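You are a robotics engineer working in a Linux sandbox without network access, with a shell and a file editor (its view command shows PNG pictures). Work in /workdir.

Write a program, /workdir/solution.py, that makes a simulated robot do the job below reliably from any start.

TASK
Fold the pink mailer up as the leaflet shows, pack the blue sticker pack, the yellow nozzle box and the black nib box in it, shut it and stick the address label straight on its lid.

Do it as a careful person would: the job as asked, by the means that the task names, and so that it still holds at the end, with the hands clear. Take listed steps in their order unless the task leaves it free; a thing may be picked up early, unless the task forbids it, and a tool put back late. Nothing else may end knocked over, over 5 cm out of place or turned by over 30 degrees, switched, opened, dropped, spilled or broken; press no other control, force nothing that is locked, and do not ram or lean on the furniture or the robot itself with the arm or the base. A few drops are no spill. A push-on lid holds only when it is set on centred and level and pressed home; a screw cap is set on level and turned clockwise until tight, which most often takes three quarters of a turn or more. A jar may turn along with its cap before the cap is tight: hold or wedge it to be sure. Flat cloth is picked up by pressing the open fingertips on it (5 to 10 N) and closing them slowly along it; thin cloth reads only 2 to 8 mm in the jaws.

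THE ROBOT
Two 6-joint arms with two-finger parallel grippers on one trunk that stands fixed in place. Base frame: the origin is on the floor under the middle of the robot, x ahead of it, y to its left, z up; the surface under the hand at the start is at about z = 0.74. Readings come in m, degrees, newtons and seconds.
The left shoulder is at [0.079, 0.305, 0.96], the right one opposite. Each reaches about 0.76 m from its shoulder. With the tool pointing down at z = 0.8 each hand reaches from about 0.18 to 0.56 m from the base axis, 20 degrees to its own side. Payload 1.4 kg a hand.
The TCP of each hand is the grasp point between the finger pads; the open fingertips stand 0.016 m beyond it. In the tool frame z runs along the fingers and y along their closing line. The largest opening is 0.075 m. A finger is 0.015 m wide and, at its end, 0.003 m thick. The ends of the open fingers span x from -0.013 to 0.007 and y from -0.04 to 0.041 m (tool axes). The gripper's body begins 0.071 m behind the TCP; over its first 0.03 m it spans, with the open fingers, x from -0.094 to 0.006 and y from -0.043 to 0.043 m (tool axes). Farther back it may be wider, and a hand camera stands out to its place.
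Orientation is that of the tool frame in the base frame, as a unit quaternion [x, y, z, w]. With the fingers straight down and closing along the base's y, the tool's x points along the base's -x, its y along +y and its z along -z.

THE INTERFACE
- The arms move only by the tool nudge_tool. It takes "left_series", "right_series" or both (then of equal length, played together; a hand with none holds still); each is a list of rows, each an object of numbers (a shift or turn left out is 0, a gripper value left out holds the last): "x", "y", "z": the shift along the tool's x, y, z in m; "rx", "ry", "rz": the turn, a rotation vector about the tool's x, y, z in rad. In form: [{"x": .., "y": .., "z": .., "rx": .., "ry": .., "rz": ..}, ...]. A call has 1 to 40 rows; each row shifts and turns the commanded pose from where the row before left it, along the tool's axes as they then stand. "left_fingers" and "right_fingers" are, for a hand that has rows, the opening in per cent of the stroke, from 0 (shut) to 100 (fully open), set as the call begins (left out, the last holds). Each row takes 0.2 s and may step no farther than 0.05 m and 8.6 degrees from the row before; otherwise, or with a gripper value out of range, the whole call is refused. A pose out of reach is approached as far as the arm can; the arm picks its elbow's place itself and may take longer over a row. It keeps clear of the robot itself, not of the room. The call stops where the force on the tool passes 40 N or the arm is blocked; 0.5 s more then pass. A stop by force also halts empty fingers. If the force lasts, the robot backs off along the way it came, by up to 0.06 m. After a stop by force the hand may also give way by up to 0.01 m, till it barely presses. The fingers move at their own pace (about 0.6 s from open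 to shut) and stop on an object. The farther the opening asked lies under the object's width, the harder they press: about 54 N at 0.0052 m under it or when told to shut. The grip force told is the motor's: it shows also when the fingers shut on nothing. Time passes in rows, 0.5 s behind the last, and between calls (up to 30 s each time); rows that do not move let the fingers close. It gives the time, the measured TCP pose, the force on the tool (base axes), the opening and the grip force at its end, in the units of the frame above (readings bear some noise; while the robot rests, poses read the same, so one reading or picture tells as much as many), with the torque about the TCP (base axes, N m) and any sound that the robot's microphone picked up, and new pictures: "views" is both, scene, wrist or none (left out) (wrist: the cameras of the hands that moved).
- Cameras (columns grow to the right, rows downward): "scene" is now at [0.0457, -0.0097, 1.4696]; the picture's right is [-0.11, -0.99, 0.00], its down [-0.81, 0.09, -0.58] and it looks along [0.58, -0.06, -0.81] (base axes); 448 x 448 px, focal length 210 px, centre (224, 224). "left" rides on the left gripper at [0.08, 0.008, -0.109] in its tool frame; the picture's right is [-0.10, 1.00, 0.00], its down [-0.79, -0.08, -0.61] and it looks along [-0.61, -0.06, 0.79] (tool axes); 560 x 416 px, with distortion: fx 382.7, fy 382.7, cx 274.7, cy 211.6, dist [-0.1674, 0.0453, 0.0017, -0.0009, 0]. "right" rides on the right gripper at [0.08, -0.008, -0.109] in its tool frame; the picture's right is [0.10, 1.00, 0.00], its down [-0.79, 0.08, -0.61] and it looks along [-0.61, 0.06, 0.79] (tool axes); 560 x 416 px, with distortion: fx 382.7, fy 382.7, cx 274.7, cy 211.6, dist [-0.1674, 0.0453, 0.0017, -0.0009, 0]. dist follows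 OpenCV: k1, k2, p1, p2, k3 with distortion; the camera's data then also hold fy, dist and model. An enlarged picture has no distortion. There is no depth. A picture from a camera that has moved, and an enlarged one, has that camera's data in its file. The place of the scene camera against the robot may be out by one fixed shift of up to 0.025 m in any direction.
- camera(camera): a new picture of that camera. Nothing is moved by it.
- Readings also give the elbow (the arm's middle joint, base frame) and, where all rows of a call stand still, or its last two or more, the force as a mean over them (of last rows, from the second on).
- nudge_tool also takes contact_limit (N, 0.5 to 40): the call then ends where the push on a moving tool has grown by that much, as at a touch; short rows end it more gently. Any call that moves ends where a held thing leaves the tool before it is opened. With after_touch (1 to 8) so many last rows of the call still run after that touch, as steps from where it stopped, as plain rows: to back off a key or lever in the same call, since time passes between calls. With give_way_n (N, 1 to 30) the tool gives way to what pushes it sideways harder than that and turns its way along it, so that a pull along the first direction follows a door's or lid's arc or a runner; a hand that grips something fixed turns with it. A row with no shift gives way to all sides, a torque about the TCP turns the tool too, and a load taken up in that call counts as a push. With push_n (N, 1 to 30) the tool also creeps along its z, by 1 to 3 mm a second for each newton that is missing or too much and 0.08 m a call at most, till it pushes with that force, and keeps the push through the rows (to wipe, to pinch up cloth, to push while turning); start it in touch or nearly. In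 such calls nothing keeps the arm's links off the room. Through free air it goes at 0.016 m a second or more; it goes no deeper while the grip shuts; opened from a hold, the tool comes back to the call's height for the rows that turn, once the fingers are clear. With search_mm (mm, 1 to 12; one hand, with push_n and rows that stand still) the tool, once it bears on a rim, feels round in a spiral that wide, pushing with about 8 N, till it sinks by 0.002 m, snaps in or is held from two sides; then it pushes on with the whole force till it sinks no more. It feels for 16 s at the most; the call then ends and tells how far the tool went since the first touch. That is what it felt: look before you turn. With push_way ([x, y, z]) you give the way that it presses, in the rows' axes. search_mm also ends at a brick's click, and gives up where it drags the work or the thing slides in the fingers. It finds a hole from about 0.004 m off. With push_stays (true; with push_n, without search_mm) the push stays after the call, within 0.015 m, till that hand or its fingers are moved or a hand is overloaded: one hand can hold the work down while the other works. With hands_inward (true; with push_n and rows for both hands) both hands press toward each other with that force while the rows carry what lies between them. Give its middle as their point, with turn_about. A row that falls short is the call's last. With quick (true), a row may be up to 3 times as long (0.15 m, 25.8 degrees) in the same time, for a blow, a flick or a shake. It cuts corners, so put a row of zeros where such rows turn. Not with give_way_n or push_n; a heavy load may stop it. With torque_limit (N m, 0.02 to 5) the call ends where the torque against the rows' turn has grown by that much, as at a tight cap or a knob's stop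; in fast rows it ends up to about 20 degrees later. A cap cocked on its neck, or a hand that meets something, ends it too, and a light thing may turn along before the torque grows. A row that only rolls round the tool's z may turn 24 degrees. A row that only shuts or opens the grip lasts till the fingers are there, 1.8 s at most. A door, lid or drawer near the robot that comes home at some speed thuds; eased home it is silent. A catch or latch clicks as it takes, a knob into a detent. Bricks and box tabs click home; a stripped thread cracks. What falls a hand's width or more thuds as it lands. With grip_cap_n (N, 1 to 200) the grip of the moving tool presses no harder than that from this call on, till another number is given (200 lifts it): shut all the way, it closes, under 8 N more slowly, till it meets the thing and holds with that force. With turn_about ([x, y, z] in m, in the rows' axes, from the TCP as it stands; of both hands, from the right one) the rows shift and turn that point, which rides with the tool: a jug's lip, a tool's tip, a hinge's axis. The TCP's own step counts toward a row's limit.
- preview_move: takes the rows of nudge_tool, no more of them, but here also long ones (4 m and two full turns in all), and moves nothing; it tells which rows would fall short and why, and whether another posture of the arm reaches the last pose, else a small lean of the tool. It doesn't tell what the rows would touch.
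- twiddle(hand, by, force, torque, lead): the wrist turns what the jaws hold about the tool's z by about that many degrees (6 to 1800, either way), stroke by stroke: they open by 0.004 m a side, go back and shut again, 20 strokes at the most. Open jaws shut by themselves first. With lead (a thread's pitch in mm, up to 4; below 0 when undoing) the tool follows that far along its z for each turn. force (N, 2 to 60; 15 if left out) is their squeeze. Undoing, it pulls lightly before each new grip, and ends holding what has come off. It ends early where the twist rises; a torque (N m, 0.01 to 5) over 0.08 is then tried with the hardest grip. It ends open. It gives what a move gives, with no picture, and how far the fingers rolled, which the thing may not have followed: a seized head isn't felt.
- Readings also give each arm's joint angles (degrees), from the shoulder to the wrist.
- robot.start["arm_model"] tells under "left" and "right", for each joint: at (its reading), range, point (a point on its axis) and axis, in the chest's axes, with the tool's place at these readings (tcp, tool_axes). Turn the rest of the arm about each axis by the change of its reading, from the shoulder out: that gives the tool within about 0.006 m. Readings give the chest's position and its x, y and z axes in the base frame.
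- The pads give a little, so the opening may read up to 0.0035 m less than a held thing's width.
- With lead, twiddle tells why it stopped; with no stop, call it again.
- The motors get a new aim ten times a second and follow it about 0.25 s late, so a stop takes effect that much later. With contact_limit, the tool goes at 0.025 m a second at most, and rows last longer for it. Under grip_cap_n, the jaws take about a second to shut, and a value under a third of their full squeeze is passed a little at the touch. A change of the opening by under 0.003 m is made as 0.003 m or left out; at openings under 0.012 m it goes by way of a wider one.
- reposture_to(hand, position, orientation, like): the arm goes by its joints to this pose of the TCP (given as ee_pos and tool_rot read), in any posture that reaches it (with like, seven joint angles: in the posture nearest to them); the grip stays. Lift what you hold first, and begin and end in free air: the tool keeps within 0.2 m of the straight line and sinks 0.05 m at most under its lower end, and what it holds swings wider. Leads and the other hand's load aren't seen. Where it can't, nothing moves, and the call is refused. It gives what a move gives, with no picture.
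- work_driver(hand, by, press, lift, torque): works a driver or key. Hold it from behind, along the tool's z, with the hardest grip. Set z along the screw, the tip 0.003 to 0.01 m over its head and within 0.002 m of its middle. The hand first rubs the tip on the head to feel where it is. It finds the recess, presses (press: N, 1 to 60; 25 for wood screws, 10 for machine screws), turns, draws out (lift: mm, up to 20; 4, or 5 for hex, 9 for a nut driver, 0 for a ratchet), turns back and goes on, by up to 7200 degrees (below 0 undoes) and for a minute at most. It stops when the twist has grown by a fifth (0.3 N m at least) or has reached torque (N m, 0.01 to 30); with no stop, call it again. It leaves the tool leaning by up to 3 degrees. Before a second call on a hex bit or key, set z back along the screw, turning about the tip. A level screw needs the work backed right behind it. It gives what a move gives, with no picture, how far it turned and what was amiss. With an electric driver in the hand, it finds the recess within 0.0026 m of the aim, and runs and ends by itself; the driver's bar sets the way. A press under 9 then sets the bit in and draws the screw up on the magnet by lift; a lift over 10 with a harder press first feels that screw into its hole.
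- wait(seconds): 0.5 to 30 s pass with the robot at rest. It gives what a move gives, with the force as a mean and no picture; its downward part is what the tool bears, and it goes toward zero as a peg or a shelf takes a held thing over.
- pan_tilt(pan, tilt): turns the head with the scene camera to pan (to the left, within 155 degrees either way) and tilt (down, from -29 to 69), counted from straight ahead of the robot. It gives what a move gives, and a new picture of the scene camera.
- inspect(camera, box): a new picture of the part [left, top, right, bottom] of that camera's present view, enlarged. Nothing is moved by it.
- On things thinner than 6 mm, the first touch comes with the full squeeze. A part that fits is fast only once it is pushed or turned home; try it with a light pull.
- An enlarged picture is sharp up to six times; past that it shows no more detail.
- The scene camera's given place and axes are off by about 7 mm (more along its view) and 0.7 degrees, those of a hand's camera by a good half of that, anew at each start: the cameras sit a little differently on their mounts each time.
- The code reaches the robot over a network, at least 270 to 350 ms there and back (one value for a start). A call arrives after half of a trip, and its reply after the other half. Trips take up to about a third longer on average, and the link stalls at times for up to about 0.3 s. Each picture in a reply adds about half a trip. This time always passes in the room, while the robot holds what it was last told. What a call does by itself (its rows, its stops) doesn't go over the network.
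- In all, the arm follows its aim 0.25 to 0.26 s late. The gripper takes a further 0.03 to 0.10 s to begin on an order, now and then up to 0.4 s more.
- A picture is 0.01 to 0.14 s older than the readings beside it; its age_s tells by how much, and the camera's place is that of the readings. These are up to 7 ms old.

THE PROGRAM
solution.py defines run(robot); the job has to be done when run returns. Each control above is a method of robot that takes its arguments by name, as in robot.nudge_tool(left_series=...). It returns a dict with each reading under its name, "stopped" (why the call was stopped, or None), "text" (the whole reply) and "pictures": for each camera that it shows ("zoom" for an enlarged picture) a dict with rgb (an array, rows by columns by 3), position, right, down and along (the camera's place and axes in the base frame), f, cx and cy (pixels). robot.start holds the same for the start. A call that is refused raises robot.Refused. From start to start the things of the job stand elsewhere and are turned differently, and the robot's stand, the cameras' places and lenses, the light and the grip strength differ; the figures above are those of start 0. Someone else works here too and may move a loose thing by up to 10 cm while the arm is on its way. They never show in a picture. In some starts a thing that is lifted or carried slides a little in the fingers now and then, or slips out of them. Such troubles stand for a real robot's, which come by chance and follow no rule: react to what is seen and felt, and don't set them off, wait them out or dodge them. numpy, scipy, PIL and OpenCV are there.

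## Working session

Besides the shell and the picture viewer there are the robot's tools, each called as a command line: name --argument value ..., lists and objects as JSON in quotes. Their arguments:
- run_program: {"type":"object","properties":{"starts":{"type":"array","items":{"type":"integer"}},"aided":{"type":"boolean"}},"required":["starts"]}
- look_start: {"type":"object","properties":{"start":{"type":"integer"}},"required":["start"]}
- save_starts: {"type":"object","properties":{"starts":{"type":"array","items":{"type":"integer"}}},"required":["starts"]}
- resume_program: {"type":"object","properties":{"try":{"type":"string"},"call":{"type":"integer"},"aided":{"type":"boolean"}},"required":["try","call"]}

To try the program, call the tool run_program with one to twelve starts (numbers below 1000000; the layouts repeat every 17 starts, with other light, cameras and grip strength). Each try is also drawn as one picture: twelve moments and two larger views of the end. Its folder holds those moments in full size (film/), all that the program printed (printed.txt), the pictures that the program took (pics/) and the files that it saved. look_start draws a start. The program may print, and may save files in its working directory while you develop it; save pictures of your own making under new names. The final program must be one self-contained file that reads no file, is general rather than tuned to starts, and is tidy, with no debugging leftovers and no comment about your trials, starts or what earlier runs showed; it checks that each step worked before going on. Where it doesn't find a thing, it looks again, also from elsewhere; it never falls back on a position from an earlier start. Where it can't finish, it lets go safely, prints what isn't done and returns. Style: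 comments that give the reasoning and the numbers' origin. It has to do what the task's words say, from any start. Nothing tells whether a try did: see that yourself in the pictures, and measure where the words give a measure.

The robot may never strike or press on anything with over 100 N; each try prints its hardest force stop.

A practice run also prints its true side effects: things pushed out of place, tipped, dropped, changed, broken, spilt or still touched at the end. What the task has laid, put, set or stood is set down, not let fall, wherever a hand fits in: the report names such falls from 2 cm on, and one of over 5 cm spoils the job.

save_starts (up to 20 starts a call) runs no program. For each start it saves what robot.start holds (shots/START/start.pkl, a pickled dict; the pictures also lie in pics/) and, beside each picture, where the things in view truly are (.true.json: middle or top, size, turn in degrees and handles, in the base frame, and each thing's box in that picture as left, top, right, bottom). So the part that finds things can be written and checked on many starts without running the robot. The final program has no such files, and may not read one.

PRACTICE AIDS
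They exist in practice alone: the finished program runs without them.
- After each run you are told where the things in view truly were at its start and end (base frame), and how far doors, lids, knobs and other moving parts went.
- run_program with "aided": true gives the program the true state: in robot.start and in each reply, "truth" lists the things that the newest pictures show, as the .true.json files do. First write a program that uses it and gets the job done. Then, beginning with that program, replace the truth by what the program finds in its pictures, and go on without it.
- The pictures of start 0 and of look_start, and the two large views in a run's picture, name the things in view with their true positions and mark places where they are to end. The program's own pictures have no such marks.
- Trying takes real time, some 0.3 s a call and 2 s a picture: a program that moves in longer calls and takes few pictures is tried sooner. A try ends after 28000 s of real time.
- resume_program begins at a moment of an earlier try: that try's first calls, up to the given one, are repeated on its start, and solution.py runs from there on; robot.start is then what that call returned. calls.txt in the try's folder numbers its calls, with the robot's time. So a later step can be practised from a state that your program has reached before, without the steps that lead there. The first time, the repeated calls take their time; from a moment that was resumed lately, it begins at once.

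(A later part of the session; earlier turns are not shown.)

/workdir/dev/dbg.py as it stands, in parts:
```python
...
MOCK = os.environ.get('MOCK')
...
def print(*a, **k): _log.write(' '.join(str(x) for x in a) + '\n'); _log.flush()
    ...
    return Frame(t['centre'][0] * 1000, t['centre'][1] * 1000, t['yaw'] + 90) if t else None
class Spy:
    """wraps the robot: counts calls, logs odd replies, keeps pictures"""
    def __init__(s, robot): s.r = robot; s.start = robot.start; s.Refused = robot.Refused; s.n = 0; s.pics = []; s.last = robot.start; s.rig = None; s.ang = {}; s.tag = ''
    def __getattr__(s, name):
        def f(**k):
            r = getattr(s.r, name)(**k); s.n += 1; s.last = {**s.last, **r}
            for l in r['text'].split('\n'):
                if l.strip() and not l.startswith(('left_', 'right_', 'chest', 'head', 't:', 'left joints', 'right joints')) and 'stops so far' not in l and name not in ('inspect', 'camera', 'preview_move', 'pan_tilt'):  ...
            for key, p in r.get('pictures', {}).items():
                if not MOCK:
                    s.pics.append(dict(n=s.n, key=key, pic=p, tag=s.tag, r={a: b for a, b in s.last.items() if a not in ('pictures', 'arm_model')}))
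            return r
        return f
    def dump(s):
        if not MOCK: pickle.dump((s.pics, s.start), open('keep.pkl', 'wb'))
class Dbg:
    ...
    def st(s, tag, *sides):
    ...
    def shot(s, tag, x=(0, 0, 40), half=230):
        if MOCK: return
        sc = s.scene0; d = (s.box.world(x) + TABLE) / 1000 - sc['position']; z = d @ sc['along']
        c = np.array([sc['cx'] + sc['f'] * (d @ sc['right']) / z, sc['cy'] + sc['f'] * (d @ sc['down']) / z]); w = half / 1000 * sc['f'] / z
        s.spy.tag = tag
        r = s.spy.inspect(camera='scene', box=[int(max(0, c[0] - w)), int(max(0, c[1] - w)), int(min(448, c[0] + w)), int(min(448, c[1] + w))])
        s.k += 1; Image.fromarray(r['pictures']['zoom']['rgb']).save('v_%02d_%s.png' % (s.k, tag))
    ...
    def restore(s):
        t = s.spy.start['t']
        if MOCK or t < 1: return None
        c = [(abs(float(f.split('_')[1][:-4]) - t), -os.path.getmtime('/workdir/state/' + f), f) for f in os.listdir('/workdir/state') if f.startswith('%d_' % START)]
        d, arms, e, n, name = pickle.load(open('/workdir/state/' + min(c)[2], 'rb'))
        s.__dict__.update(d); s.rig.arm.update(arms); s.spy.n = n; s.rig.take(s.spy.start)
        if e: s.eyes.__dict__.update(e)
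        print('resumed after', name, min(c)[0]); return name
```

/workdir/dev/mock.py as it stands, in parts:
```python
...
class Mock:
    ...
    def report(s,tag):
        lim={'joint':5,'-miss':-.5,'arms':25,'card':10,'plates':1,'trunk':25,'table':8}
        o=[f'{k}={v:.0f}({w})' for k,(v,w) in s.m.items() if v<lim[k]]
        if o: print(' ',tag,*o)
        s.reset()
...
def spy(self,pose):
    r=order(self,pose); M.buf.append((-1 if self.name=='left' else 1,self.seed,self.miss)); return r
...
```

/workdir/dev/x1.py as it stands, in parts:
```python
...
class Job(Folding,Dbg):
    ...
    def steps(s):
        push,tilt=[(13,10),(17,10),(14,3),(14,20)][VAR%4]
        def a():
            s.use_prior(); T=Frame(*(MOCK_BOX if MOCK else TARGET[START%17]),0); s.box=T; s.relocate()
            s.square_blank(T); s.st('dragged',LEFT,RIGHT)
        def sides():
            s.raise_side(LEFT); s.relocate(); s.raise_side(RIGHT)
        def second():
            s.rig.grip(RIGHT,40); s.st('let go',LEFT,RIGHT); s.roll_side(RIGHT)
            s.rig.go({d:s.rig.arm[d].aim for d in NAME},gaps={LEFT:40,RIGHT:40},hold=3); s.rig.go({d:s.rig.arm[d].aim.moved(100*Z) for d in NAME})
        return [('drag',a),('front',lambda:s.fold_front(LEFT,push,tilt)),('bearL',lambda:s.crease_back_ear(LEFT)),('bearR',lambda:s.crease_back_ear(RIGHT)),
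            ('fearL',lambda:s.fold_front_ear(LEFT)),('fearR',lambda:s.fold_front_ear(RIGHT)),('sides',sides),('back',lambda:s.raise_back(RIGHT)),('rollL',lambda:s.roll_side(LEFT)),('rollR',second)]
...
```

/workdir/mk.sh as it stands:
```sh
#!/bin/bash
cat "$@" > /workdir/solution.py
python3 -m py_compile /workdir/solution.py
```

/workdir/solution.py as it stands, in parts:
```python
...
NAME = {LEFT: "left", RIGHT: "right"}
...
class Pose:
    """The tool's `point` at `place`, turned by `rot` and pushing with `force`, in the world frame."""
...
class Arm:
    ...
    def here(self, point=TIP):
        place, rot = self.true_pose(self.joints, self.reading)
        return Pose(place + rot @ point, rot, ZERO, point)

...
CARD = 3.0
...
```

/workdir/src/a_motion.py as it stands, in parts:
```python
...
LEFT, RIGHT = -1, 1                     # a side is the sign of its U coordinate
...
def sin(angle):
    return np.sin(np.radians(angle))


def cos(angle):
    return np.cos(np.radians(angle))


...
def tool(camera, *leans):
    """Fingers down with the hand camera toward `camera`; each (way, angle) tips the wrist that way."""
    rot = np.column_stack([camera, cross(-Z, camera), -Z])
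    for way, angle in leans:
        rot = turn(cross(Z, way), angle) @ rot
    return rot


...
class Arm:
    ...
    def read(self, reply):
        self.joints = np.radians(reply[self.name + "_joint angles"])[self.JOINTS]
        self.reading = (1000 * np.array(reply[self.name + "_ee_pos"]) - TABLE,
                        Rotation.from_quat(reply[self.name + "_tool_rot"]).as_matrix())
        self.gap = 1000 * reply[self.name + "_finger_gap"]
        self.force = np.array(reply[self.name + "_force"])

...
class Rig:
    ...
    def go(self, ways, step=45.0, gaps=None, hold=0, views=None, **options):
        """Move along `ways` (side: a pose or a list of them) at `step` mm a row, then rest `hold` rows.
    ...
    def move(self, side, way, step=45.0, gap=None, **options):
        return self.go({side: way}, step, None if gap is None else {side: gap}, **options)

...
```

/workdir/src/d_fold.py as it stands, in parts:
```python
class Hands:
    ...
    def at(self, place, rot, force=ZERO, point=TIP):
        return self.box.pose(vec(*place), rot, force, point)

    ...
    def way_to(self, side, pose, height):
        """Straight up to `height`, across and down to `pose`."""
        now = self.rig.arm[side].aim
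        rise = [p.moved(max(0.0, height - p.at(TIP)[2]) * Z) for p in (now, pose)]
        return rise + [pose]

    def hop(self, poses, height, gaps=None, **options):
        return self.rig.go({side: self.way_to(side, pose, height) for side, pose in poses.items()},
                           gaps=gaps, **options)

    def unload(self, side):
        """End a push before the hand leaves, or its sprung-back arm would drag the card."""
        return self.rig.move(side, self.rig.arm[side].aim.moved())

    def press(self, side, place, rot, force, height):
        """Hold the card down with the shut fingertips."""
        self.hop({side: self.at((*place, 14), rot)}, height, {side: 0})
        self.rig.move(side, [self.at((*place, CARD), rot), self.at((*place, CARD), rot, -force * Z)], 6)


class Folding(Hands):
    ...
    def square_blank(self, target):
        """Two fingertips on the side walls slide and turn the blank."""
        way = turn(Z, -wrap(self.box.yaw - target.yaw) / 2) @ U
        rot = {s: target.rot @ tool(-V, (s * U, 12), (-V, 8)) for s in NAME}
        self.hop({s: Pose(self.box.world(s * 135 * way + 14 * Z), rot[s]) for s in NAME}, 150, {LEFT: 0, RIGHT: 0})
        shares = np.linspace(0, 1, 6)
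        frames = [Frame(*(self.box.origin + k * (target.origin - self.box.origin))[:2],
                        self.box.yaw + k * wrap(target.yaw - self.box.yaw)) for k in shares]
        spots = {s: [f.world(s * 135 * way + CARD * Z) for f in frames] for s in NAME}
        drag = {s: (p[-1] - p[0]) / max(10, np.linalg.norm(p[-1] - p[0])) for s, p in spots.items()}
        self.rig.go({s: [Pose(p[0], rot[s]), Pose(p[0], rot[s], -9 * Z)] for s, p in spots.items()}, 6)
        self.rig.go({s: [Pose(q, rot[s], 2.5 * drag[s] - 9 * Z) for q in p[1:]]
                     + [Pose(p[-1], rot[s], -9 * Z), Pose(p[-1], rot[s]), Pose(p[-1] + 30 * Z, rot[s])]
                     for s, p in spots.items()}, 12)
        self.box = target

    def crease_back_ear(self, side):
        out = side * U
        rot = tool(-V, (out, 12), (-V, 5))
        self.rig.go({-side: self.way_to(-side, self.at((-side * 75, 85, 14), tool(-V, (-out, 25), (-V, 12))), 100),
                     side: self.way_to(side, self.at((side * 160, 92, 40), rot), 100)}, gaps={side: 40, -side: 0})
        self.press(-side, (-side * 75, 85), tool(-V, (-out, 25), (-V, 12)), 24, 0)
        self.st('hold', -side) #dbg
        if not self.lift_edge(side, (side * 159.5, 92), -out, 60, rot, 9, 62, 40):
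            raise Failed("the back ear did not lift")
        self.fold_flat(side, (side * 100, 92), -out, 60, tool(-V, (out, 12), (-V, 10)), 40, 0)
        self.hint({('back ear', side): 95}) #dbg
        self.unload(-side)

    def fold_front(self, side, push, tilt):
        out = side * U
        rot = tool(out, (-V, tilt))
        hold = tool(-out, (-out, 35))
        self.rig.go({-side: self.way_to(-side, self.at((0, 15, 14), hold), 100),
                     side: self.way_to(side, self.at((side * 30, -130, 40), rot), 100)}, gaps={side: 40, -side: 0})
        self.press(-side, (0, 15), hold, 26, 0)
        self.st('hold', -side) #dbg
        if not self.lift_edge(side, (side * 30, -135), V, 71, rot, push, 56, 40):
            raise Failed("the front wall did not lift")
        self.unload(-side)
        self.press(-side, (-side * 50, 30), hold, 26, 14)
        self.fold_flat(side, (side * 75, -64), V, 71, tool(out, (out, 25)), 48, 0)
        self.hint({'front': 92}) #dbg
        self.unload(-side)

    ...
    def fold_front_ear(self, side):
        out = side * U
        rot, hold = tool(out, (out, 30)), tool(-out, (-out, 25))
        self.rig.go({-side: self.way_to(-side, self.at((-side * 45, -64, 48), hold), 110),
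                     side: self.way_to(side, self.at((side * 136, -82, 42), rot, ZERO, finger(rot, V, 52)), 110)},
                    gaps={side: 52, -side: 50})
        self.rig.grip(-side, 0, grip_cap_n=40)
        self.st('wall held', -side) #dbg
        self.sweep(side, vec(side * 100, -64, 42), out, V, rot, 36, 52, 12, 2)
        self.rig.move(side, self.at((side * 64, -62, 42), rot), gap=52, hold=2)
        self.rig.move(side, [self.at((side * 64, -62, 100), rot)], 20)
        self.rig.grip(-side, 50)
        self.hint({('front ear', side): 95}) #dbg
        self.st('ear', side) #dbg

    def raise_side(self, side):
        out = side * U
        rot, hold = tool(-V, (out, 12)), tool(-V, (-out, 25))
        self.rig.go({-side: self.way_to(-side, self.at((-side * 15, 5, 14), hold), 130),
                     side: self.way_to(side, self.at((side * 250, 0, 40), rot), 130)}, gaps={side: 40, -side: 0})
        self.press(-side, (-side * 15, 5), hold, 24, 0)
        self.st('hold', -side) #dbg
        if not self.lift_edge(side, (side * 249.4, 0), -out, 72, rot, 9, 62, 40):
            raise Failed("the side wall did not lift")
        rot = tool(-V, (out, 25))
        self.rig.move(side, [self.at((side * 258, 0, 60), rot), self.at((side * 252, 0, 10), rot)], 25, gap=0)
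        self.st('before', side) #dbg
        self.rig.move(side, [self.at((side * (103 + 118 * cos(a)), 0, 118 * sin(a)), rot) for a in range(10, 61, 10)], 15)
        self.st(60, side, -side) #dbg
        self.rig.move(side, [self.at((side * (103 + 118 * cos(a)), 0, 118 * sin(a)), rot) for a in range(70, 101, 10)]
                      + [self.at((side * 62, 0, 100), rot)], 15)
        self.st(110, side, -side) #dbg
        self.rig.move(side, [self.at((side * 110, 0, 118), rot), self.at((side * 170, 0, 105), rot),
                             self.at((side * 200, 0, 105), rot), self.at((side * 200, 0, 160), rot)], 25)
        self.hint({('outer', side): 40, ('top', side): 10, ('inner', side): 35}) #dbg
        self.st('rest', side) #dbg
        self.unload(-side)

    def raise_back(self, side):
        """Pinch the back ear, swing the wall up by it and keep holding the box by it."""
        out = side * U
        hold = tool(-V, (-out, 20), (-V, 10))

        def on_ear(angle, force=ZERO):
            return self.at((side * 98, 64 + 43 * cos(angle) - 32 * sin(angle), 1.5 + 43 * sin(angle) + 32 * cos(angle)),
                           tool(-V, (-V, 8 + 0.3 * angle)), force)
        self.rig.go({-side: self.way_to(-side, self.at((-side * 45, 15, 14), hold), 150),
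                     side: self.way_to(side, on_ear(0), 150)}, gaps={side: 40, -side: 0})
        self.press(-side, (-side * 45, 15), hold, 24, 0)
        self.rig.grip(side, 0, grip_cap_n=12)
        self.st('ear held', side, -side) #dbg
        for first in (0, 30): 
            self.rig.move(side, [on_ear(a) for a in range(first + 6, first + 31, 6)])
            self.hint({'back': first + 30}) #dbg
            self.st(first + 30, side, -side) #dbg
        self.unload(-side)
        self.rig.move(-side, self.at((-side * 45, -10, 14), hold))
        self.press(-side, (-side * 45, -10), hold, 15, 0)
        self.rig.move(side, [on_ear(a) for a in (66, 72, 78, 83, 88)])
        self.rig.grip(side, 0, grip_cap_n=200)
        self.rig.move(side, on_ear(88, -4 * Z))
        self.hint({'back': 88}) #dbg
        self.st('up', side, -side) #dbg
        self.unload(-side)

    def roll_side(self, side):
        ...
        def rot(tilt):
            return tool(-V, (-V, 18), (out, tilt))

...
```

```bash
cd /workdir && python3 - <<'E'
import re
p='src/d_fold.py'; s=open(p).read()
def R(a,b,n=1):
    global s
    assert s.count(a)>=1,a
    s=s.replace(a,b)
R("""        self.rig.go({-side: self.way_to(-side, self.at((-side * 75, 85, 14), tool(-V, (-out, 25), (-V, 12))), 100),
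                     side: self.way_to(side, self.at((side * 160, 92, 40), rot), 100)}, gaps={side: 40, -side: 0})
        self.press(-side, (-side * 75, 85), tool(-V, (-out, 25), (-V, 12)), 24, 0)
""","""        self.take_stand(side, self.at((side * 160, 92, 40), rot), (-side * 25, 45), tool(-V, (-out, 22), (-V, 22)), 24, 100)
""")
R("""        self.rig.go({-side: self.way_to(-side, self.at((0, 15, 14), hold), 100),
                     side: self.way_to(side, self.at((side * 30, -130, 40), rot), 100)}, gaps={side: 40, -side: 0})
        self.press(-side, (0, 15), hold, 26, 0)
""","""        self.take_stand(side, self.at((side * 30, -130, 40), rot), (-side * 5, 15), hold, 26, 100)
""")
R("""        self.rig.go({-side: self.way_to(-side, self.at((-side * 15, 5, 14), hold), 130),
                     side: self.way_to(side, self.at((side * 250, 0, 40), rot), 130)}, gaps={side: 40, -side: 0})
        self.press(-side, (-side * 15, 5), hold, 24, 0)
""","""        self.take_stand(side, self.at((side * 250, 0, 40), rot), (-side * 15, -10), hold, 24, 130)
""")
R("""        self.rig.go({-side: self.way_to(-side, self.at((-side * 45, 15, 14), hold), 150),
                     side: self.way_to(side, on_ear(0), 150)}, gaps={side: 40, -side: 0})
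        self.press(-side, (-side * 45, 15), hold, 24, 0)
""","""        self.take_stand(side, on_ear(0), (-side * 30, -12), hold, 22, 150)
""")
R("""        self.unload(-side)
        self.rig.move(-side, self.at((-side * 45, -10, 14), hold))
        self.press(-side, (-side * 45, -10), hold, 15, 0)
""","")
R("hold = tool(-V, (-out, 20), (-V, 10))","hold = tool(-V, (-V, 26), (-out, 18))")
R("64 + 43 * cos(angle) - 32 * sin(angle), 1.5 + 43 * sin(angle) + 32 * cos(angle))","64 + 40 * cos(angle) - 39 * sin(angle), 1.5 + 40 * sin(angle) + 39 * cos(angle))")
R("8 + 0.3 * angle","10 + 0.36 * angle")
R("rot, hold = tool(-V, (out, 12)), tool(-V, (-out, 25))","rot, hold = tool(-V, (out, 12)), tool(-V, (-V, 15), (-out, 22))")
R("rot = tool(out, (-V, tilt))","rot = tool(out, (out, 12), (-V, tilt))")
R("tool(-out, (-out, 25))\n        self.rig.go({-side: self.way_to(-side, self.at((-side * 45, -64, 48)","tool(-out, (-out, 30))\n        self.rig.go({-side: self.way_to(-side, self.at((-side * 62, -64, 48)")
R("return tool(-V, (-V, 18), (out, tilt))","return tool(-V, (-V, 23), (out, tilt))")
R('''    def press(self, side, place, rot, force, height):
        """Hold the card down with the shut fingertips."""
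        self.hop({side: self.at((*place, 14), rot)}, height, {side: 0})
''','''    def take_stand(self, side, pose, place, rot, force, height):
        """This hand goes to `pose`; the other holds the card down at `place` with its shut fingertips."""
        self.hop({side: pose, -side: self.at((*place, 14), rot)}, height, {side: 40, -side: 0})
        self.press(-side, place, rot, force)

    def press(self, side, place, rot, force):
''')
R("""        self.press(-side, (-side * 50, 30), hold, 26, 14)
""","""        self.hop({-side: self.at((-side * 55, 30, 14), hold)}, 14)
        self.press(-side, (-side * 55, 30), hold, 26)
""")
open(p,'w').write(s)
E
cat > b.sh <<'E'
#!/bin/bash
cd /workdir; ./mk.sh src/a_motion.py src/b_mailer.py dev/dbg.py src/d_fold.py dev/$1.py
E
chmod +x b.sh; ./b.sh x1; for p in 375,-50 390,-130 350,50; do echo "=== $p"; python3 dev/mock.py 7 $p | grep -v "^[a-zA-Z]*$" | cut -c1-100; done
```

```text
=== 375,-50
  56 arms=16(m5/fore)
  before arms=21(m5/fore)
  hold card=0(r:cam/front)
  0 card=0(r:cam/front)
  12 card=0(r:cam/front)
  26 card=0(r:cam/front)
  62 card=0(r:cam/front)
  before card=0(r:cam/front)
  hold card=0(r:cam/front)
  0 card=0(l:cam/front)
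  12 card=0(l:cam/front)
  26 card=0(l:cam/front)
  62 card=0(l:cam/front)
  before card=0(l:cam/front)
  wall held card=0(l:cam/front) plates=0(r:f+b/front)
  clamped plates=0(l:f+b/front)
  wall held plates=0(l:f+b/front)
  clamped plates=0(r:f-b/front)
  hold card=7(r:plate/('front ear', 1))
  0 card=7(r:plate/('front ear', 1))
  12 card=7(r:plate/('front ear', 1))
  26 card=7(r:plate/('front ear', 1))
  62 card=7(r:plate/('front ear', 1))
  before card=7(r:plate/('front ear', 1))
  hold card=7(l:plate/('front ear', -1))
  0 card=7(l:plate/('front ear', -1))
  12 card=7(l:plate/('front ear', -1))
  26 card=7(l:plate/('front ear', -1))
  62 card=7(l:plate/('front ear', -1))
  before card=7(l:plate/('front ear', -1))
  ear held card=0(l:plate/front)
  ready card=0(l:plate/front)
  0 plates=0(l:f+b/('front ear', -1))
  squeezed plates=0(l:f+b/('front ear', -1))
  0 plates=0(r:f+b/('front ear', 1))
  squeezed plates=0(r:f+b/('front ear', 1))
time 250
=== 390,-130
  56 arms=9(m5/fore)
  before arms=12(m5/fore)
  hold card=0(r:cam/front)
  0 card=0(r:cam/front)
  12 card=0(r:cam/front)
  26 card=0(r:cam/front)
  62 card=0(r:cam/front)
  before card=0(r:cam/front)
  hold card=0(r:cam/front)
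  0 card=0(l:cam/front)
  12 card=0(l:cam/front)
  26 card=0(l:cam/front)
  62 card=0(l:cam/front)
  before card=0(l:cam/front)
  wall held card=0(l:cam/front) plates=0(r:f+b/front)
  clamped plates=0(l:f+b/front)
  wall held plates=0(l:f+b/front)
  clamped plates=0(r:f-b/front)
  hold card=7(r:plate/('front ear', 1))
  0 card=7(r:plate/('front ear', 1))
  12 card=7(r:plate/('front ear', 1))
  26 card=7(r:plate/('front ear', 1))
  62 card=7(r:plate/('front ear', 1))
  before card=7(r:plate/('front ear', 1))
  hold card=7(l:plate/('front ear', -1))
  0 card=7(l:plate/('front ear', -1))
  12 card=7(l:plate/('front ear', -1))
  26 card=7(l:plate/('front ear', -1))
  62 card=7(l:plate/('front ear', -1))
  before card=7(l:plate/('front ear', -1))
  ear held card=0(l:plate/front)
  ready card=0(l:plate/front)
  0 plates=0(l:f+b/('front ear', -1))
  squeezed plates=0(l:f+b/('front ear', -1))
  0 plates=0(r:f+b/('front ear', 1))
  squeezed plates=0(r:f+b/('front ear', 1))
time 251
=== 350,50
  56 arms=22(f+b/plate)
  hold card=0(r:cam/front)
  0 card=0(r:cam/front)
  12 card=0(r:cam/front)
  26 card=0(r:cam/front)
  62 card=0(r:cam/front)
  before card=0(r:cam/front)
  hold card=0(r:cam/front)
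  0 card=0(l:cam/front)
  12 card=0(l:cam/front)
  26 card=0(l:cam/front)
  62 card=0(l:cam/front)
  before card=0(l:cam/front)
  wall held card=0(l:cam/front) plates=0(r:f+b/front)
  clamped plates=0(l:f+b/front)
  wall held plates=0(l:f+b/front)
  clamped plates=0(r:f-b/front)
  hold card=7(r:plate/('front ear', 1))
  0 card=7(r:plate/('front ear', 1))
  12 card=7(r:plate/('front ear', 1))
  26 card=7(r:plate/('front ear', 1))
  62 card=7(r:plate/('front ear', 1))
  before card=7(r:plate/('front ear', 1))
  hold card=7(r:plate/('front ear', 1))
  0 card=7(l:plate/('front ear', -1))
  12 card=7(l:plate/('front ear', -1))
  26 card=7(l:plate/('front ear', -1))
  62 card=7(l:plate/('front ear', -1))
  before card=7(l:plate/('front ear', -1))
  ear held card=0(l:plate/front)
  ready card=0(l:plate/front) arms=15(f-b/m5)
  0 plates=0(l:f+b/('front ear', -1))
  squeezed plates=0(l:f+b/('front ear', -1))
  0 plates=0(r:f+b/('front ear', 1))
  squeezed plates=0(r:f+b/('front ear', 1))
time 250
```

```bash
cd /workdir && python3 - <<'E'
p='src/d_fold.py'; s=open(p).read()
def R(a,b):
    global s
    assert s.count(a)>=1,a
    s=s.replace(a,b)
R("hold = tool(-V, (-V, 26), (-out, 18))","hold = tool(-V, (-V, 22), (-out, 12))")
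R("(-side * 30, -12), hold, 22","(-side * 30, -7), hold, 22")
R("tool(-V, (-V, 15), (-out, 22))","tool(-V, (-V, 15), (-out, 18))")
R("(-side * 15, -10), hold, 24","(-side * 12, -5), hold, 24")
open(p,'w').write(s)
p='dev/x1.py'; s=open(p).read()
R("('front',lambda:s.fold_front(LEFT,push,tilt)),('bearL',lambda:s.crease_back_ear(LEFT)),('bearR',lambda:s.crease_back_ear(RIGHT)),","('bearL',lambda:s.crease_back_ear(LEFT)),('bearR',lambda:s.crease_back_ear(RIGHT)),('front',lambda:s.fold_front(LEFT,push,tilt)),")
open(p,'w').write(s)
E
sed -i "s/if o: print(' ',tag,\*o)/if o and o!=getattr(s,'o',0): print(' ',tag,*o)\n        s.o=o/" dev/mock.py; ./b.sh x1; python3 dev/mock.py 7 390,-110 | tr '\n' ';' | cut -c1-1500
```

```text
drag;bearL;bearR;front;  56 arms=11(m5/fore);  before arms=15(m5/fore);fearL;  wall held plates=0(r:f+b/front);  clamped plates=0(l:f+b/front);fearR;  wall held plates=0(l:f+b/front);  clamped plates=0(r:f-b/front);sides;back;  ear held card=7(l:plate/('front ear', -1));rollL;  ready card=7(l:plate/('front ear', -1));  0 plates=0(l:f+b/('front ear', -1));rollR;  0 plates=0(r:f+b/('front ear', 1));time 247;
```

run_program --starts '[7,24,41,58]' --aided true

```text
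start 7: the program crashed; ended at 10 s after 3 calls; force stops 0; side effects: none; picture: runs/020_start7/film.png
truly, at the start (base frame, m): pink mailer middle [0.413, -0.044, 0.741], turned -105.0 degrees; blue sticker pack middle [0.563, -0.487, 0.756], turned 86.0 degrees; pink mailer inside top [0.417, -0.046, 0.743], turned -105.0 degrees; yellow nozzle box middle [0.478, -0.48, 0.756], turned 86.0 degrees; black nib box middle [0.648, -0.494, 0.756], turned 86.0 degrees; address label middle [0.404, 0.274, 0.815], turned -82.0 degrees; pink mailer right inner wall middle [0.356, -0.253, 0.741], turned to 0.0 degrees (shut 90.0, open 0.0); label feeder middle [0.442, 0.279, 0.777], turned -82.0 degrees; pink mailer right wall top middle [0.366, -0.216, 0.741], turned to 0.0 degrees (shut 90.0, open 0.0); pink mailer right front ear middle [0.284, -0.143, 0.741], turned to -0.0 degrees (shut 90.0, open 0.0); pink mailer right outer wall middle [0.377, -0.179, 0.741], turned to 0.0 degrees (shut 90.0, open 0.0); pink mailer right back ear middle [0.474, -0.194, 0.741], turned to 0.0 degrees (shut 90.0, open 0.0); pink mailer left inner wall middle [0.469, 0.164, 0.741], turned to 0.0 degrees (shut 90.0, open 0.0); pink mailer left front ear middle [0.352, 0.105, 0.741], turned to -0.0 degrees (shut 90.0, open 0.0); pink mailer front wall middle [0.317, -0.019, 0.741], turned to 0.0 degrees (shut 90.0, open 0.0); pink mailer left wall top middle [0.459, 0.127, 0.741], turned to 0.0 degrees (shut 90.0, open 0.0)
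truly, at the end (base frame, m): pink mailer middle [0.396, -0.094, 0.742], turned -95.0 degrees; blue sticker pack middle [0.563, -0.487, 0.756], turned 86.0 degrees; pink mailer inside top [0.4, -0.095, 0.743], turned -95.0 degrees; yellow nozzle box middle [0.478, -0.48, 0.756], turned 86.0 degrees; black nib box middle [0.648, -0.494, 0.756], turned 86.0 degrees; address label middle [0.404, 0.274, 0.815], turned -82.0 degrees; pink mailer right outer wall middle [0.384, -0.233, 0.742], turned to 0.0 degrees (shut 90.0, open 0.0); pink mailer left outer wall middle [0.408, 0.044, 0.742], turned to -0.0 degrees (shut 90.0, open 0.0); pink mailer right wall top middle [0.38, -0.272, 0.742], turned to 0.1 degrees (shut 90.0, open 0.0); pink mailer left front ear middle [0.309, 0.042, 0.742], turned to 0.1 degrees (shut 90.0, open 0.0); pink mailer left wall top middle [0.411, 0.083, 0.742], turned to 0.3 degrees (shut 90.0, open 0.0); pink mailer right inner wall middle [0.377, -0.31, 0.742], turned to 0.0 degrees (shut 90.0, open 0.0); pink mailer right back ear middle [0.482, -0.231, 0.742], turned to 0.0 degrees (shut 90.0, open 0.0); pink mailer left inner wall middle [0.415, 0.121, 0.742], turned to -0.0 degrees (shut 90.0, open 0.0); pink mailer right front ear middle [0.287, -0.214, 0.742], turned to 0.0 degrees (shut 90.0, open 0.0); pink mailer left back ear middle [0.505, 0.025, 0.742], turned to 0.0 degrees (shut 90.0, open 0.0)
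truly, parts that move: pink mailer right inner wall turns from 90 (shut) to 0 (open) degrees: 0 at the start, 0 to 0 on the way, 0 at the end; pink mailer right wall top turns from 90 (shut) to 0 (open) degrees: 0 at the start, 0 to 0.1 on the way, 0.1 at the end; pink mailer right front ear turns from 90 (shut) to 0 (open) degrees: -0 at the start, -0 to -0 on the way, 0 at the end; pink mailer right outer wall turns from 90 (shut) to 0 (open) degrees: 0 at the start, 0 to 0 on the way, 0 at the end; pink mailer right back ear turns from 90 (shut) to 0 (open) degrees: 0 at the start, 0 to 0 on the way, 0 at the end; pink mailer left inner wall turns from 90 (shut) to 0 (open) degrees: 0 at the start, 0 to 0 on the way, -0 at the end; pink mailer left front ear turns from 90 (shut) to 0 (open) degrees: -0 at the start, -0 to 0.1 on the way, 0.1 at the end; pink mailer front wall turns from 90 (shut) to 0 (open) degrees: 0 at the start, 0 to 0 on the way, 0 at the end
Traceback (most recent call last):
  File "solution.py", line 651, in run
    f(); j.relocate(); j.mark(name)
                       ~~~~~~^^^^^^
  File "solution.py", line 398, in mark
    pickle.dump((d, s.rig.arm, e, s.spy.n, name), open('/workdir/state/%d_%.1f.pkl' % (START, s.spy.last['t']), 'wb'))
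    ~~~~~~~~~~~^^^^^^^^^^^^^^^^^^^^^^^^^^^^^^^^^^^^^^^^^^^^^^^^^^^^^^^^^^^^^^^^^^^^^^^^^^^^^^^^^^^^^^^^^^^^^^^^^^^^^^^
_pickle.PicklingError: Can't pickle <class '<run_path>.Frame'>: import of module '<run_path>' failed

start 24: the program crashed; ended at 10 s after 3 calls; force stops 0; side effects: none; picture: runs/020_start24/film.png
truly, at the start (base frame, m): pink mailer middle [0.413, -0.045, 0.741], turned -105.0 degrees; blue sticker pack middle [0.563, -0.487, 0.756], turned 85.0 degrees; pink mailer inside top [0.417, -0.046, 0.743], turned -105.0 degrees; yellow nozzle box middle [0.478, -0.481, 0.756], turned 85.0 degrees; black nib box middle [0.648, -0.494, 0.756], turned 85.0 degrees; address label middle [0.404, 0.274, 0.815], turned -82.0 degrees; label feeder middle [0.442, 0.279, 0.777], turned -82.0 degrees; pink mailer left inner wall middle [0.469, 0.164, 0.741], turned to 0.0 degrees (shut 90.0, open 0.0); pink mailer left front ear middle [0.352, 0.105, 0.741], turned to -0.0 degrees (shut 90.0, open 0.0); pink mailer left wall top middle [0.459, 0.127, 0.741], turned to 0.0 degrees (shut 90.0, open 0.0); pink mailer left outer wall middle [0.449, 0.09, 0.741], turned to 0.0 degrees (shut 90.0, open 0.0); order goods board middle [0.563, -0.487, 0.744], turned 85.0 degrees; pink mailer right inner wall middle [0.356, -0.253, 0.741], turned to 0.0 degrees (shut 90.0, open 0.0)
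truly, at the end (base frame, m): pink mailer middle [0.396, -0.092, 0.742], turned -95.0 degrees; blue sticker pack middle [0.563, -0.487, 0.756], turned 85.0 degrees; pink mailer inside top [0.399, -0.093, 0.743], turned -95.0 degrees; yellow nozzle box middle [0.478, -0.481, 0.756], turned 85.0 degrees; black nib box middle [0.648, -0.494, 0.756], turned 85.0 degrees; address label middle [0.404, 0.274, 0.815], turned -82.0 degrees; pink mailer right outer wall middle [0.383, -0.231, 0.741], turned to -0.0 degrees (shut 90.0, open 0.0); pink mailer right wall top middle [0.38, -0.269, 0.742], turned to 0.1 degrees (shut 90.0, open 0.0); pink mailer left outer wall middle [0.408, 0.046, 0.741], turned to -0.0 degrees (shut 90.0, open 0.0); pink mailer left front ear middle [0.309, 0.045, 0.742], turned to 0.1 degrees (shut 90.0, open 0.0); pink mailer left wall top middle [0.411, 0.085, 0.742], turned to 0.4 degrees (shut 90.0, open 0.0); pink mailer right inner wall middle [0.376, -0.308, 0.742], turned to 0.0 degrees (shut 90.0, open 0.0); pink mailer right back ear middle [0.482, -0.229, 0.742], turned to 0.0 degrees (shut 90.0, open 0.0); pink mailer left inner wall middle [0.415, 0.123, 0.742], turned to -0.0 degrees (shut 90.0, open 0.0); pink mailer right front ear middle [0.286, -0.212, 0.742], turned to 0.0 degrees (shut 90.0, open 0.0); pink mailer left back ear middle [0.505, 0.027, 0.742], turned to 0.0 degrees (shut 90.0, open 0.0)
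truly, parts that move: pink mailer left inner wall turns from 90 (shut) to 0 (open) degrees: 0 at the start, 0 to 0 on the way, -0 at the end; pink mailer left front ear turns from 90 (shut) to 0 (open) degrees: -0 at the start, -0 to 0.1 on the way, 0.1 at the end; pink mailer left wall top turns from 90 (shut) to 0 (open) degrees: 0 at the start, 0 to 0.4 on the way, 0.4 at the end; pink mailer left outer wall turns from 90 (shut) to 0 (open) degrees: 0 at the start, 0 to 0 on the way, -0 at the end; pink mailer right inner wall turns from 90 (shut) to 0 (open) degrees: 0 at the start, 0 to 0 on the way, 0 at the end; pink mailer right outer wall turns from 90 (shut) to 0 (open) degrees: 0 at the start, 0 to 0 on the way, -0 at the end; pink mailer right wall top turns from 90 (shut) to 0 (open) degrees: 0 at the start, 0 to 0.1 on the way, 0.1 at the end; pink mailer right back ear turns from 90 (shut) to 0 (open) degrees: 0 at the start, 0 to 0 on the way, 0 at the end
Traceback (most recent call last):
  File "solution.py", line 651, in run
    f(); j.relocate(); j.mark(name)
                       ~~~~~~^^^^^^
  File "solution.py", line 398, in mark
    pickle.dump((d, s.rig.arm, e, s.spy.n, name), open('/workdir/state/%d_%.1f.pkl' % (START, s.spy.last['t']), 'wb'))
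    ~~~~~~~~~~~^^^^^^^^^^^^^^^^^^^^^^^^^^^^^^^^^^^^^^^^^^^^^^^^^^^^^^^^^^^^^^^^^^^^^^^^^^^^^^^^^^^^^^^^^^^^^^^^^^^^^^^
_pickle.PicklingError: Can't pickle <class '<run_path>.Frame'>: import of module '<run_path>' failed

start 41: the program crashed; ended at 10 s after 3 calls; force stops 0; side effects: none; picture: runs/020_start41/film.png
truly, at the start (base frame, m): pink mailer middle [0.413, -0.044, 0.741], turned -105.0 degrees; blue sticker pack middle [0.563, -0.487, 0.756], turned 86.0 degrees; pink mailer inside top [0.417, -0.046, 0.743], turned -105.0 degrees; yellow nozzle box middle [0.478, -0.48, 0.756], turned 86.0 degrees; black nib box middle [0.648, -0.494, 0.756], turned 86.0 degrees; address label middle [0.404, 0.274, 0.815], turned -82.0 degrees; label feeder middle [0.442, 0.279, 0.777], turned -82.0 degrees; pink mailer left inner wall middle [0.469, 0.164, 0.741], turned to 0.0 degrees (shut 90.0, open 0.0); pink mailer left front ear middle [0.352, 0.105, 0.741], turned to -0.0 degrees (shut 90.0, open 0.0); pink mailer left wall top middle [0.459, 0.127, 0.741], turned to 0.0 degrees (shut 90.0, open 0.0); pink mailer left outer wall middle [0.449, 0.09, 0.741], turned to 0.0 degrees (shut 90.0, open 0.0); pink mailer right inner wall middle [0.356, -0.253, 0.741], turned to 0.0 degrees (shut 90.0, open 0.0)
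truly, at the end (base frame, m): pink mailer middle [0.396, -0.094, 0.742], turned -95.0 degrees; blue sticker pack middle [0.563, -0.487, 0.756], turned 86.0 degrees; pink mailer inside top [0.4, -0.095, 0.743], turned -95.0 degrees; yellow nozzle box middle [0.478, -0.48, 0.756], turned 86.0 degrees; black nib box middle [0.648, -0.494, 0.756], turned 86.0 degrees; address label middle [0.404, 0.274, 0.815], turned -82.0 degrees; pink mailer right outer wall middle [0.383, -0.233, 0.742], turned to -0.0 degrees (shut 90.0, open 0.0); pink mailer right wall top middle [0.379, -0.271, 0.742], turned to 0.1 degrees (shut 90.0, open 0.0); pink mailer left outer wall middle [0.409, 0.044, 0.742], turned to -0.0 degrees (shut 90.0, open 0.0); pink mailer left front ear middle [0.311, 0.043, 0.742], turned to 0.0 degrees (shut 90.0, open 0.0); pink mailer left wall top middle [0.413, 0.083, 0.742], turned to 0.4 degrees (shut 90.0, open 0.0); pink mailer right inner wall middle [0.376, -0.31, 0.742], turned to 0.0 degrees (shut 90.0, open 0.0); pink mailer right back ear middle [0.482, -0.232, 0.742], turned to 0.0 degrees (shut 90.0, open 0.0); pink mailer left inner wall middle [0.417, 0.121, 0.742], turned to -0.0 degrees (shut 90.0, open 0.0); pink mailer right front ear middle [0.286, -0.213, 0.742], turned to 0.0 degrees (shut 90.0, open 0.0); pink mailer left back ear middle [0.506, 0.025, 0.742], turned to 0.1 degrees (shut 90.0, open 0.0)
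truly, parts that move: pink mailer left inner wall turns from 90 (shut) to 0 (open) degrees: 0 at the start, 0 to 0 on the way, -0 at the end; pink mailer left front ear turns from 90 (shut) to 0 (open) degrees: -0 at the start, -0 to -0 on the way, 0 at the end; pink mailer left wall top turns from 90 (shut) to 0 (open) degrees: 0 at the start, 0 to 0.4 on the way, 0.4 at the end; pink mailer left outer wall turns from 90 (shut) to 0 (open) degrees: 0 at the start, 0 to 0 on the way, -0 at the end; pink mailer right inner wall turns from 90 (shut) to 0 (open) degrees: 0 at the start, 0 to 0 on the way, 0 at the end; pink mailer right outer wall turns from 90 (shut) to 0 (open) degrees: 0 at the start, 0 to 0 on the way, -0 at the end; pink mailer right wall top turns from 90 (shut) to 0 (open) degrees: 0 at the start, 0 to 0.1 on the way, 0.1 at the end; pink mailer right back ear turns from 90 (shut) to 0 (open) degrees: 0 at the start, 0 to 0 on the way, 0 at the end
Traceback (most recent call last):
  File "solution.py", line 651, in run
    f(); j.relocate(); j.mark(name)
                       ~~~~~~^^^^^^
  File "solution.py", line 398, in mark
    pickle.dump((d, s.rig.arm, e, s.spy.n, name), open('/workdir/state/%d_%.1f.pkl' % (START, s.spy.last['t']), 'wb'))
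    ~~~~~~~~~~~^^^^^^^^^^^^^^^^^^^^^^^^^^^^^^^^^^^^^^^^^^^^^^^^^^^^^^^^^^^^^^^^^^^^^^^^^^^^^^^^^^^^^^^^^^^^^^^^^^^^^^^
_pickle.PicklingError: Can't pickle <class '<run_path>.Frame'>: import of module '<run_path>' failed

start 58: the program crashed; ended at 10 s after 3 calls; force stops 0; side effects: none; picture: runs/020_start58/film.png
truly, at the start (base frame, m): pink mailer middle [0.413, -0.045, 0.741], turned -105.0 degrees; blue sticker pack middle [0.563, -0.487, 0.756], turned 85.0 degrees; pink mailer inside top [0.417, -0.046, 0.743], turned -105.0 degrees; yellow nozzle box middle [0.478, -0.481, 0.756], turned 85.0 degrees; black nib box middle [0.648, -0.494, 0.756], turned 85.0 degrees; address label middle [0.404, 0.274, 0.815], turned -82.0 degrees; label feeder middle [0.442, 0.279, 0.777], turned -82.0 degrees; pink mailer left inner wall middle [0.469, 0.164, 0.741], turned to 0.0 degrees (shut 90.0, open 0.0); pink mailer left front ear middle [0.352, 0.105, 0.741], turned to -0.0 degrees (shut 90.0, open 0.0); pink mailer left wall top middle [0.459, 0.127, 0.741], turned to 0.0 degrees (shut 90.0, open 0.0); pink mailer left outer wall middle [0.449, 0.09, 0.741], turned to 0.0 degrees (shut 90.0, open 0.0); order goods board middle [0.563, -0.487, 0.744], turned 85.0 degrees; pink mailer right inner wall middle [0.356, -0.253, 0.741], turned to 0.0 degrees (shut 90.0, open 0.0)
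truly, at the end (base frame, m): pink mailer middle [0.396, -0.092, 0.742], turned -95.0 degrees; blue sticker pack middle [0.563, -0.487, 0.756], turned 85.0 degrees; pink mailer inside top [0.4, -0.092, 0.743], turned -95.0 degrees; yellow nozzle box middle [0.478, -0.481, 0.756], turned 85.0 degrees; black nib box middle [0.648, -0.494, 0.756], turned 85.0 degrees; address label middle [0.404, 0.274, 0.815], turned -82.0 degrees; pink mailer right outer wall middle [0.383, -0.23, 0.741], turned to -0.0 degrees (shut 90.0, open 0.0); pink mailer right wall top middle [0.379, -0.269, 0.742], turned to 0.1 degrees (shut 90.0, open 0.0); pink mailer left outer wall middle [0.408, 0.046, 0.742], turned to 0.0 degrees (shut 90.0, open 0.0); pink mailer left front ear middle [0.31, 0.045, 0.742], turned to 0.1 degrees (shut 90.0, open 0.0); pink mailer left wall top middle [0.412, 0.085, 0.742], turned to 0.3 degrees (shut 90.0, open 0.0); pink mailer right inner wall middle [0.376, -0.307, 0.742], turned to 0.0 degrees (shut 90.0, open 0.0); pink mailer right back ear middle [0.481, -0.229, 0.742], turned to 0.0 degrees (shut 90.0, open 0.0); pink mailer left inner wall middle [0.416, 0.123, 0.742], turned to -0.0 degrees (shut 90.0, open 0.0); pink mailer right front ear middle [0.286, -0.211, 0.742], turned to 0.0 degrees (shut 90.0, open 0.0); pink mailer front wall middle [0.297, -0.083, 0.742], turned to 0.1 degrees (shut 90.0, open 0.0)
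truly, parts that move: pink mailer left inner wall turns from 90 (shut) to 0 (open) degrees: 0 at the start, 0 to 0 on the way, -0 at the end; pink mailer left front ear turns from 90 (shut) to 0 (open) degrees: -0 at the start, -0 to 0.1 on the way, 0.1 at the end; pink mailer left wall top turns from 90 (shut) to 0 (open) degrees: 0 at the start, 0 to 0.3 on the way, 0.3 at the end; pink mailer left outer wall turns from 90 (shut) to 0 (open) degrees: 0 at the start, 0 to 0 on the way, 0 at the end; pink mailer right inner wall turns from 90 (shut) to 0 (open) degrees: 0 at the start, 0 to 0 on the way, 0 at the end; pink mailer right outer wall turns from 90 (shut) to 0 (open) degrees: 0 at the start, 0 to 0 on the way, -0 at the end; pink mailer right wall top turns from 90 (shut) to 0 (open) degrees: 0 at the start, 0 to 0.1 on the way, 0.1 at the end; pink mailer right back ear turns from 90 (shut) to 0 (open) degrees: 0 at the start, 0 to 0 on the way, 0 at the end
Traceback (most recent call last):
  File "solution.py", line 651, in run
    f(); j.relocate(); j.mark(name)
                       ~~~~~~^^^^^^
  File "solution.py", line 398, in mark
    pickle.dump((d, s.rig.arm, e, s.spy.n, name), open('/workdir/state/%d_%.1f.pkl' % (START, s.spy.last['t']), 'wb'))
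    ~~~~~~~~~~~^^^^^^^^^^^^^^^^^^^^^^^^^^^^^^^^^^^^^^^^^^^^^^^^^^^^^^^^^^^^^^^^^^^^^^^^^^^^^^^^^^^^^^^^^^^^^^^^^^^^^^^
_pickle.PicklingError: Can't pickle <class '<run_path>.Frame'>: import of module '<run_path>' failed
```

```bash
cd /workdir && python3 - <<'E'
p='dev/dbg.py'; s=open(p).read()
s=s.replace("class Spy:","""def plain(o):
    if isinstance(o, dict): return {k: plain(v) for k, v in o.items()}
    if isinstance(o, (list, tuple)): return type(o)(plain(v) for v in o)
    if type(o).__name__ in globals() and hasattr(o, '__dict__') and type(o).__module__ == __name__: return {'__cls': type(o).__name__, **plain(o.__dict__)}
    return o
def unplain(o):
    if isinstance(o, dict):
        d = {k: unplain(v) for k, v in o.items()}
        if '__cls' in d:
            x = object.__new__(globals()[d.pop('__cls')]); x.__dict__.update(d); return x
        return d
    if isinstance(o, (list, tuple)): return type(o)(unplain(v) for v in o)
    return o
class Spy:""")
s=s.replace("        if MOCK: return\n        d = {k","        if MOCK: pickle.dumps(unplain(plain(s.rig.arm)) and plain((s.box, s.rig.arm))); return\n        d = {k")
s=s.replace("pickle.dump((d, s.rig.arm, e, s.spy.n, name),","pickle.dump(plain((d, s.rig.arm, e, s.spy.n, name)),")
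s=s.replace("= pickle.load(open('/workdir/state/' + min(c)[2], 'rb'))","= unplain(pickle.load(open('/workdir/state/' + min(c)[2], 'rb')))")
open(p,'w').write(s)
p='src/d_fold.py'; s=open(p).read()
a=s.index("        self.rig.go({s: [Pose(q, rot[s], 2.5"); b=s.index("        self.box = target")
s=s[:a]+'''        aims = {s: p[-1] for s, p in spots.items()}
        slip = {s: (self.rig.arm[s].here().place - p[0]) * (U + V) for s, p in spots.items()}
        self.rig.go({s: [Pose(q, rot[s], 3 * drag[s] - 7 * Z) for q in p[1:]] for s, p in spots.items()}, 15)
        for _ in range(2):
            # The fingertips stick to the card, so what they lag is what the card lags.
            lag = {s: (spots[s][-1] + slip[s] - self.rig.arm[s].here().place) * (U + V) for s in NAME}
            self.st('lag', LEFT, RIGHT) #dbg
            if max(map(np.linalg.norm, lag.values())) > 4:
                aims = {s: aims[s] + lag[s] for s in NAME}
                self.rig.go({s: Pose(aims[s], rot[s], 3 * drag[s] - 7 * Z) for s in NAME}, 8)
        ends = {s: self.rig.arm[s].here().place * (U + V) + CARD * Z for s in NAME}
        self.rig.go({s: [Pose(p, rot[s], -7 * Z), Pose(p, rot[s]), Pose(p + 30 * Z, rot[s])] for s, p in ends.items()}, 12)
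'''+s[b:]
open(p,'w').write(s)
E
rm -rf state; ./b.sh x1; python3 dev/mock.py 7 390,-110 | tail -1
cat > /tmp/t.py <<'E'
import runpy,os,pickle
os.makedirs('/tmp/x_start7',exist_ok=True); os.chdir('/tmp/x_start7')
g=runpy.run_path('/workdir/solution.py'); f=g['Frame'](1,2,3); b=pickle.dumps(g['plain']({'a':(f,[f])})); print(g['unplain'](pickle.loads(b)))
E
python3 /tmp/t.py
```

```text
time 248
{'a': (<<run_path>.Frame object at 0x7fb858869810>, [<<run_path>.Frame object at 0x7fb858869950>])}
```

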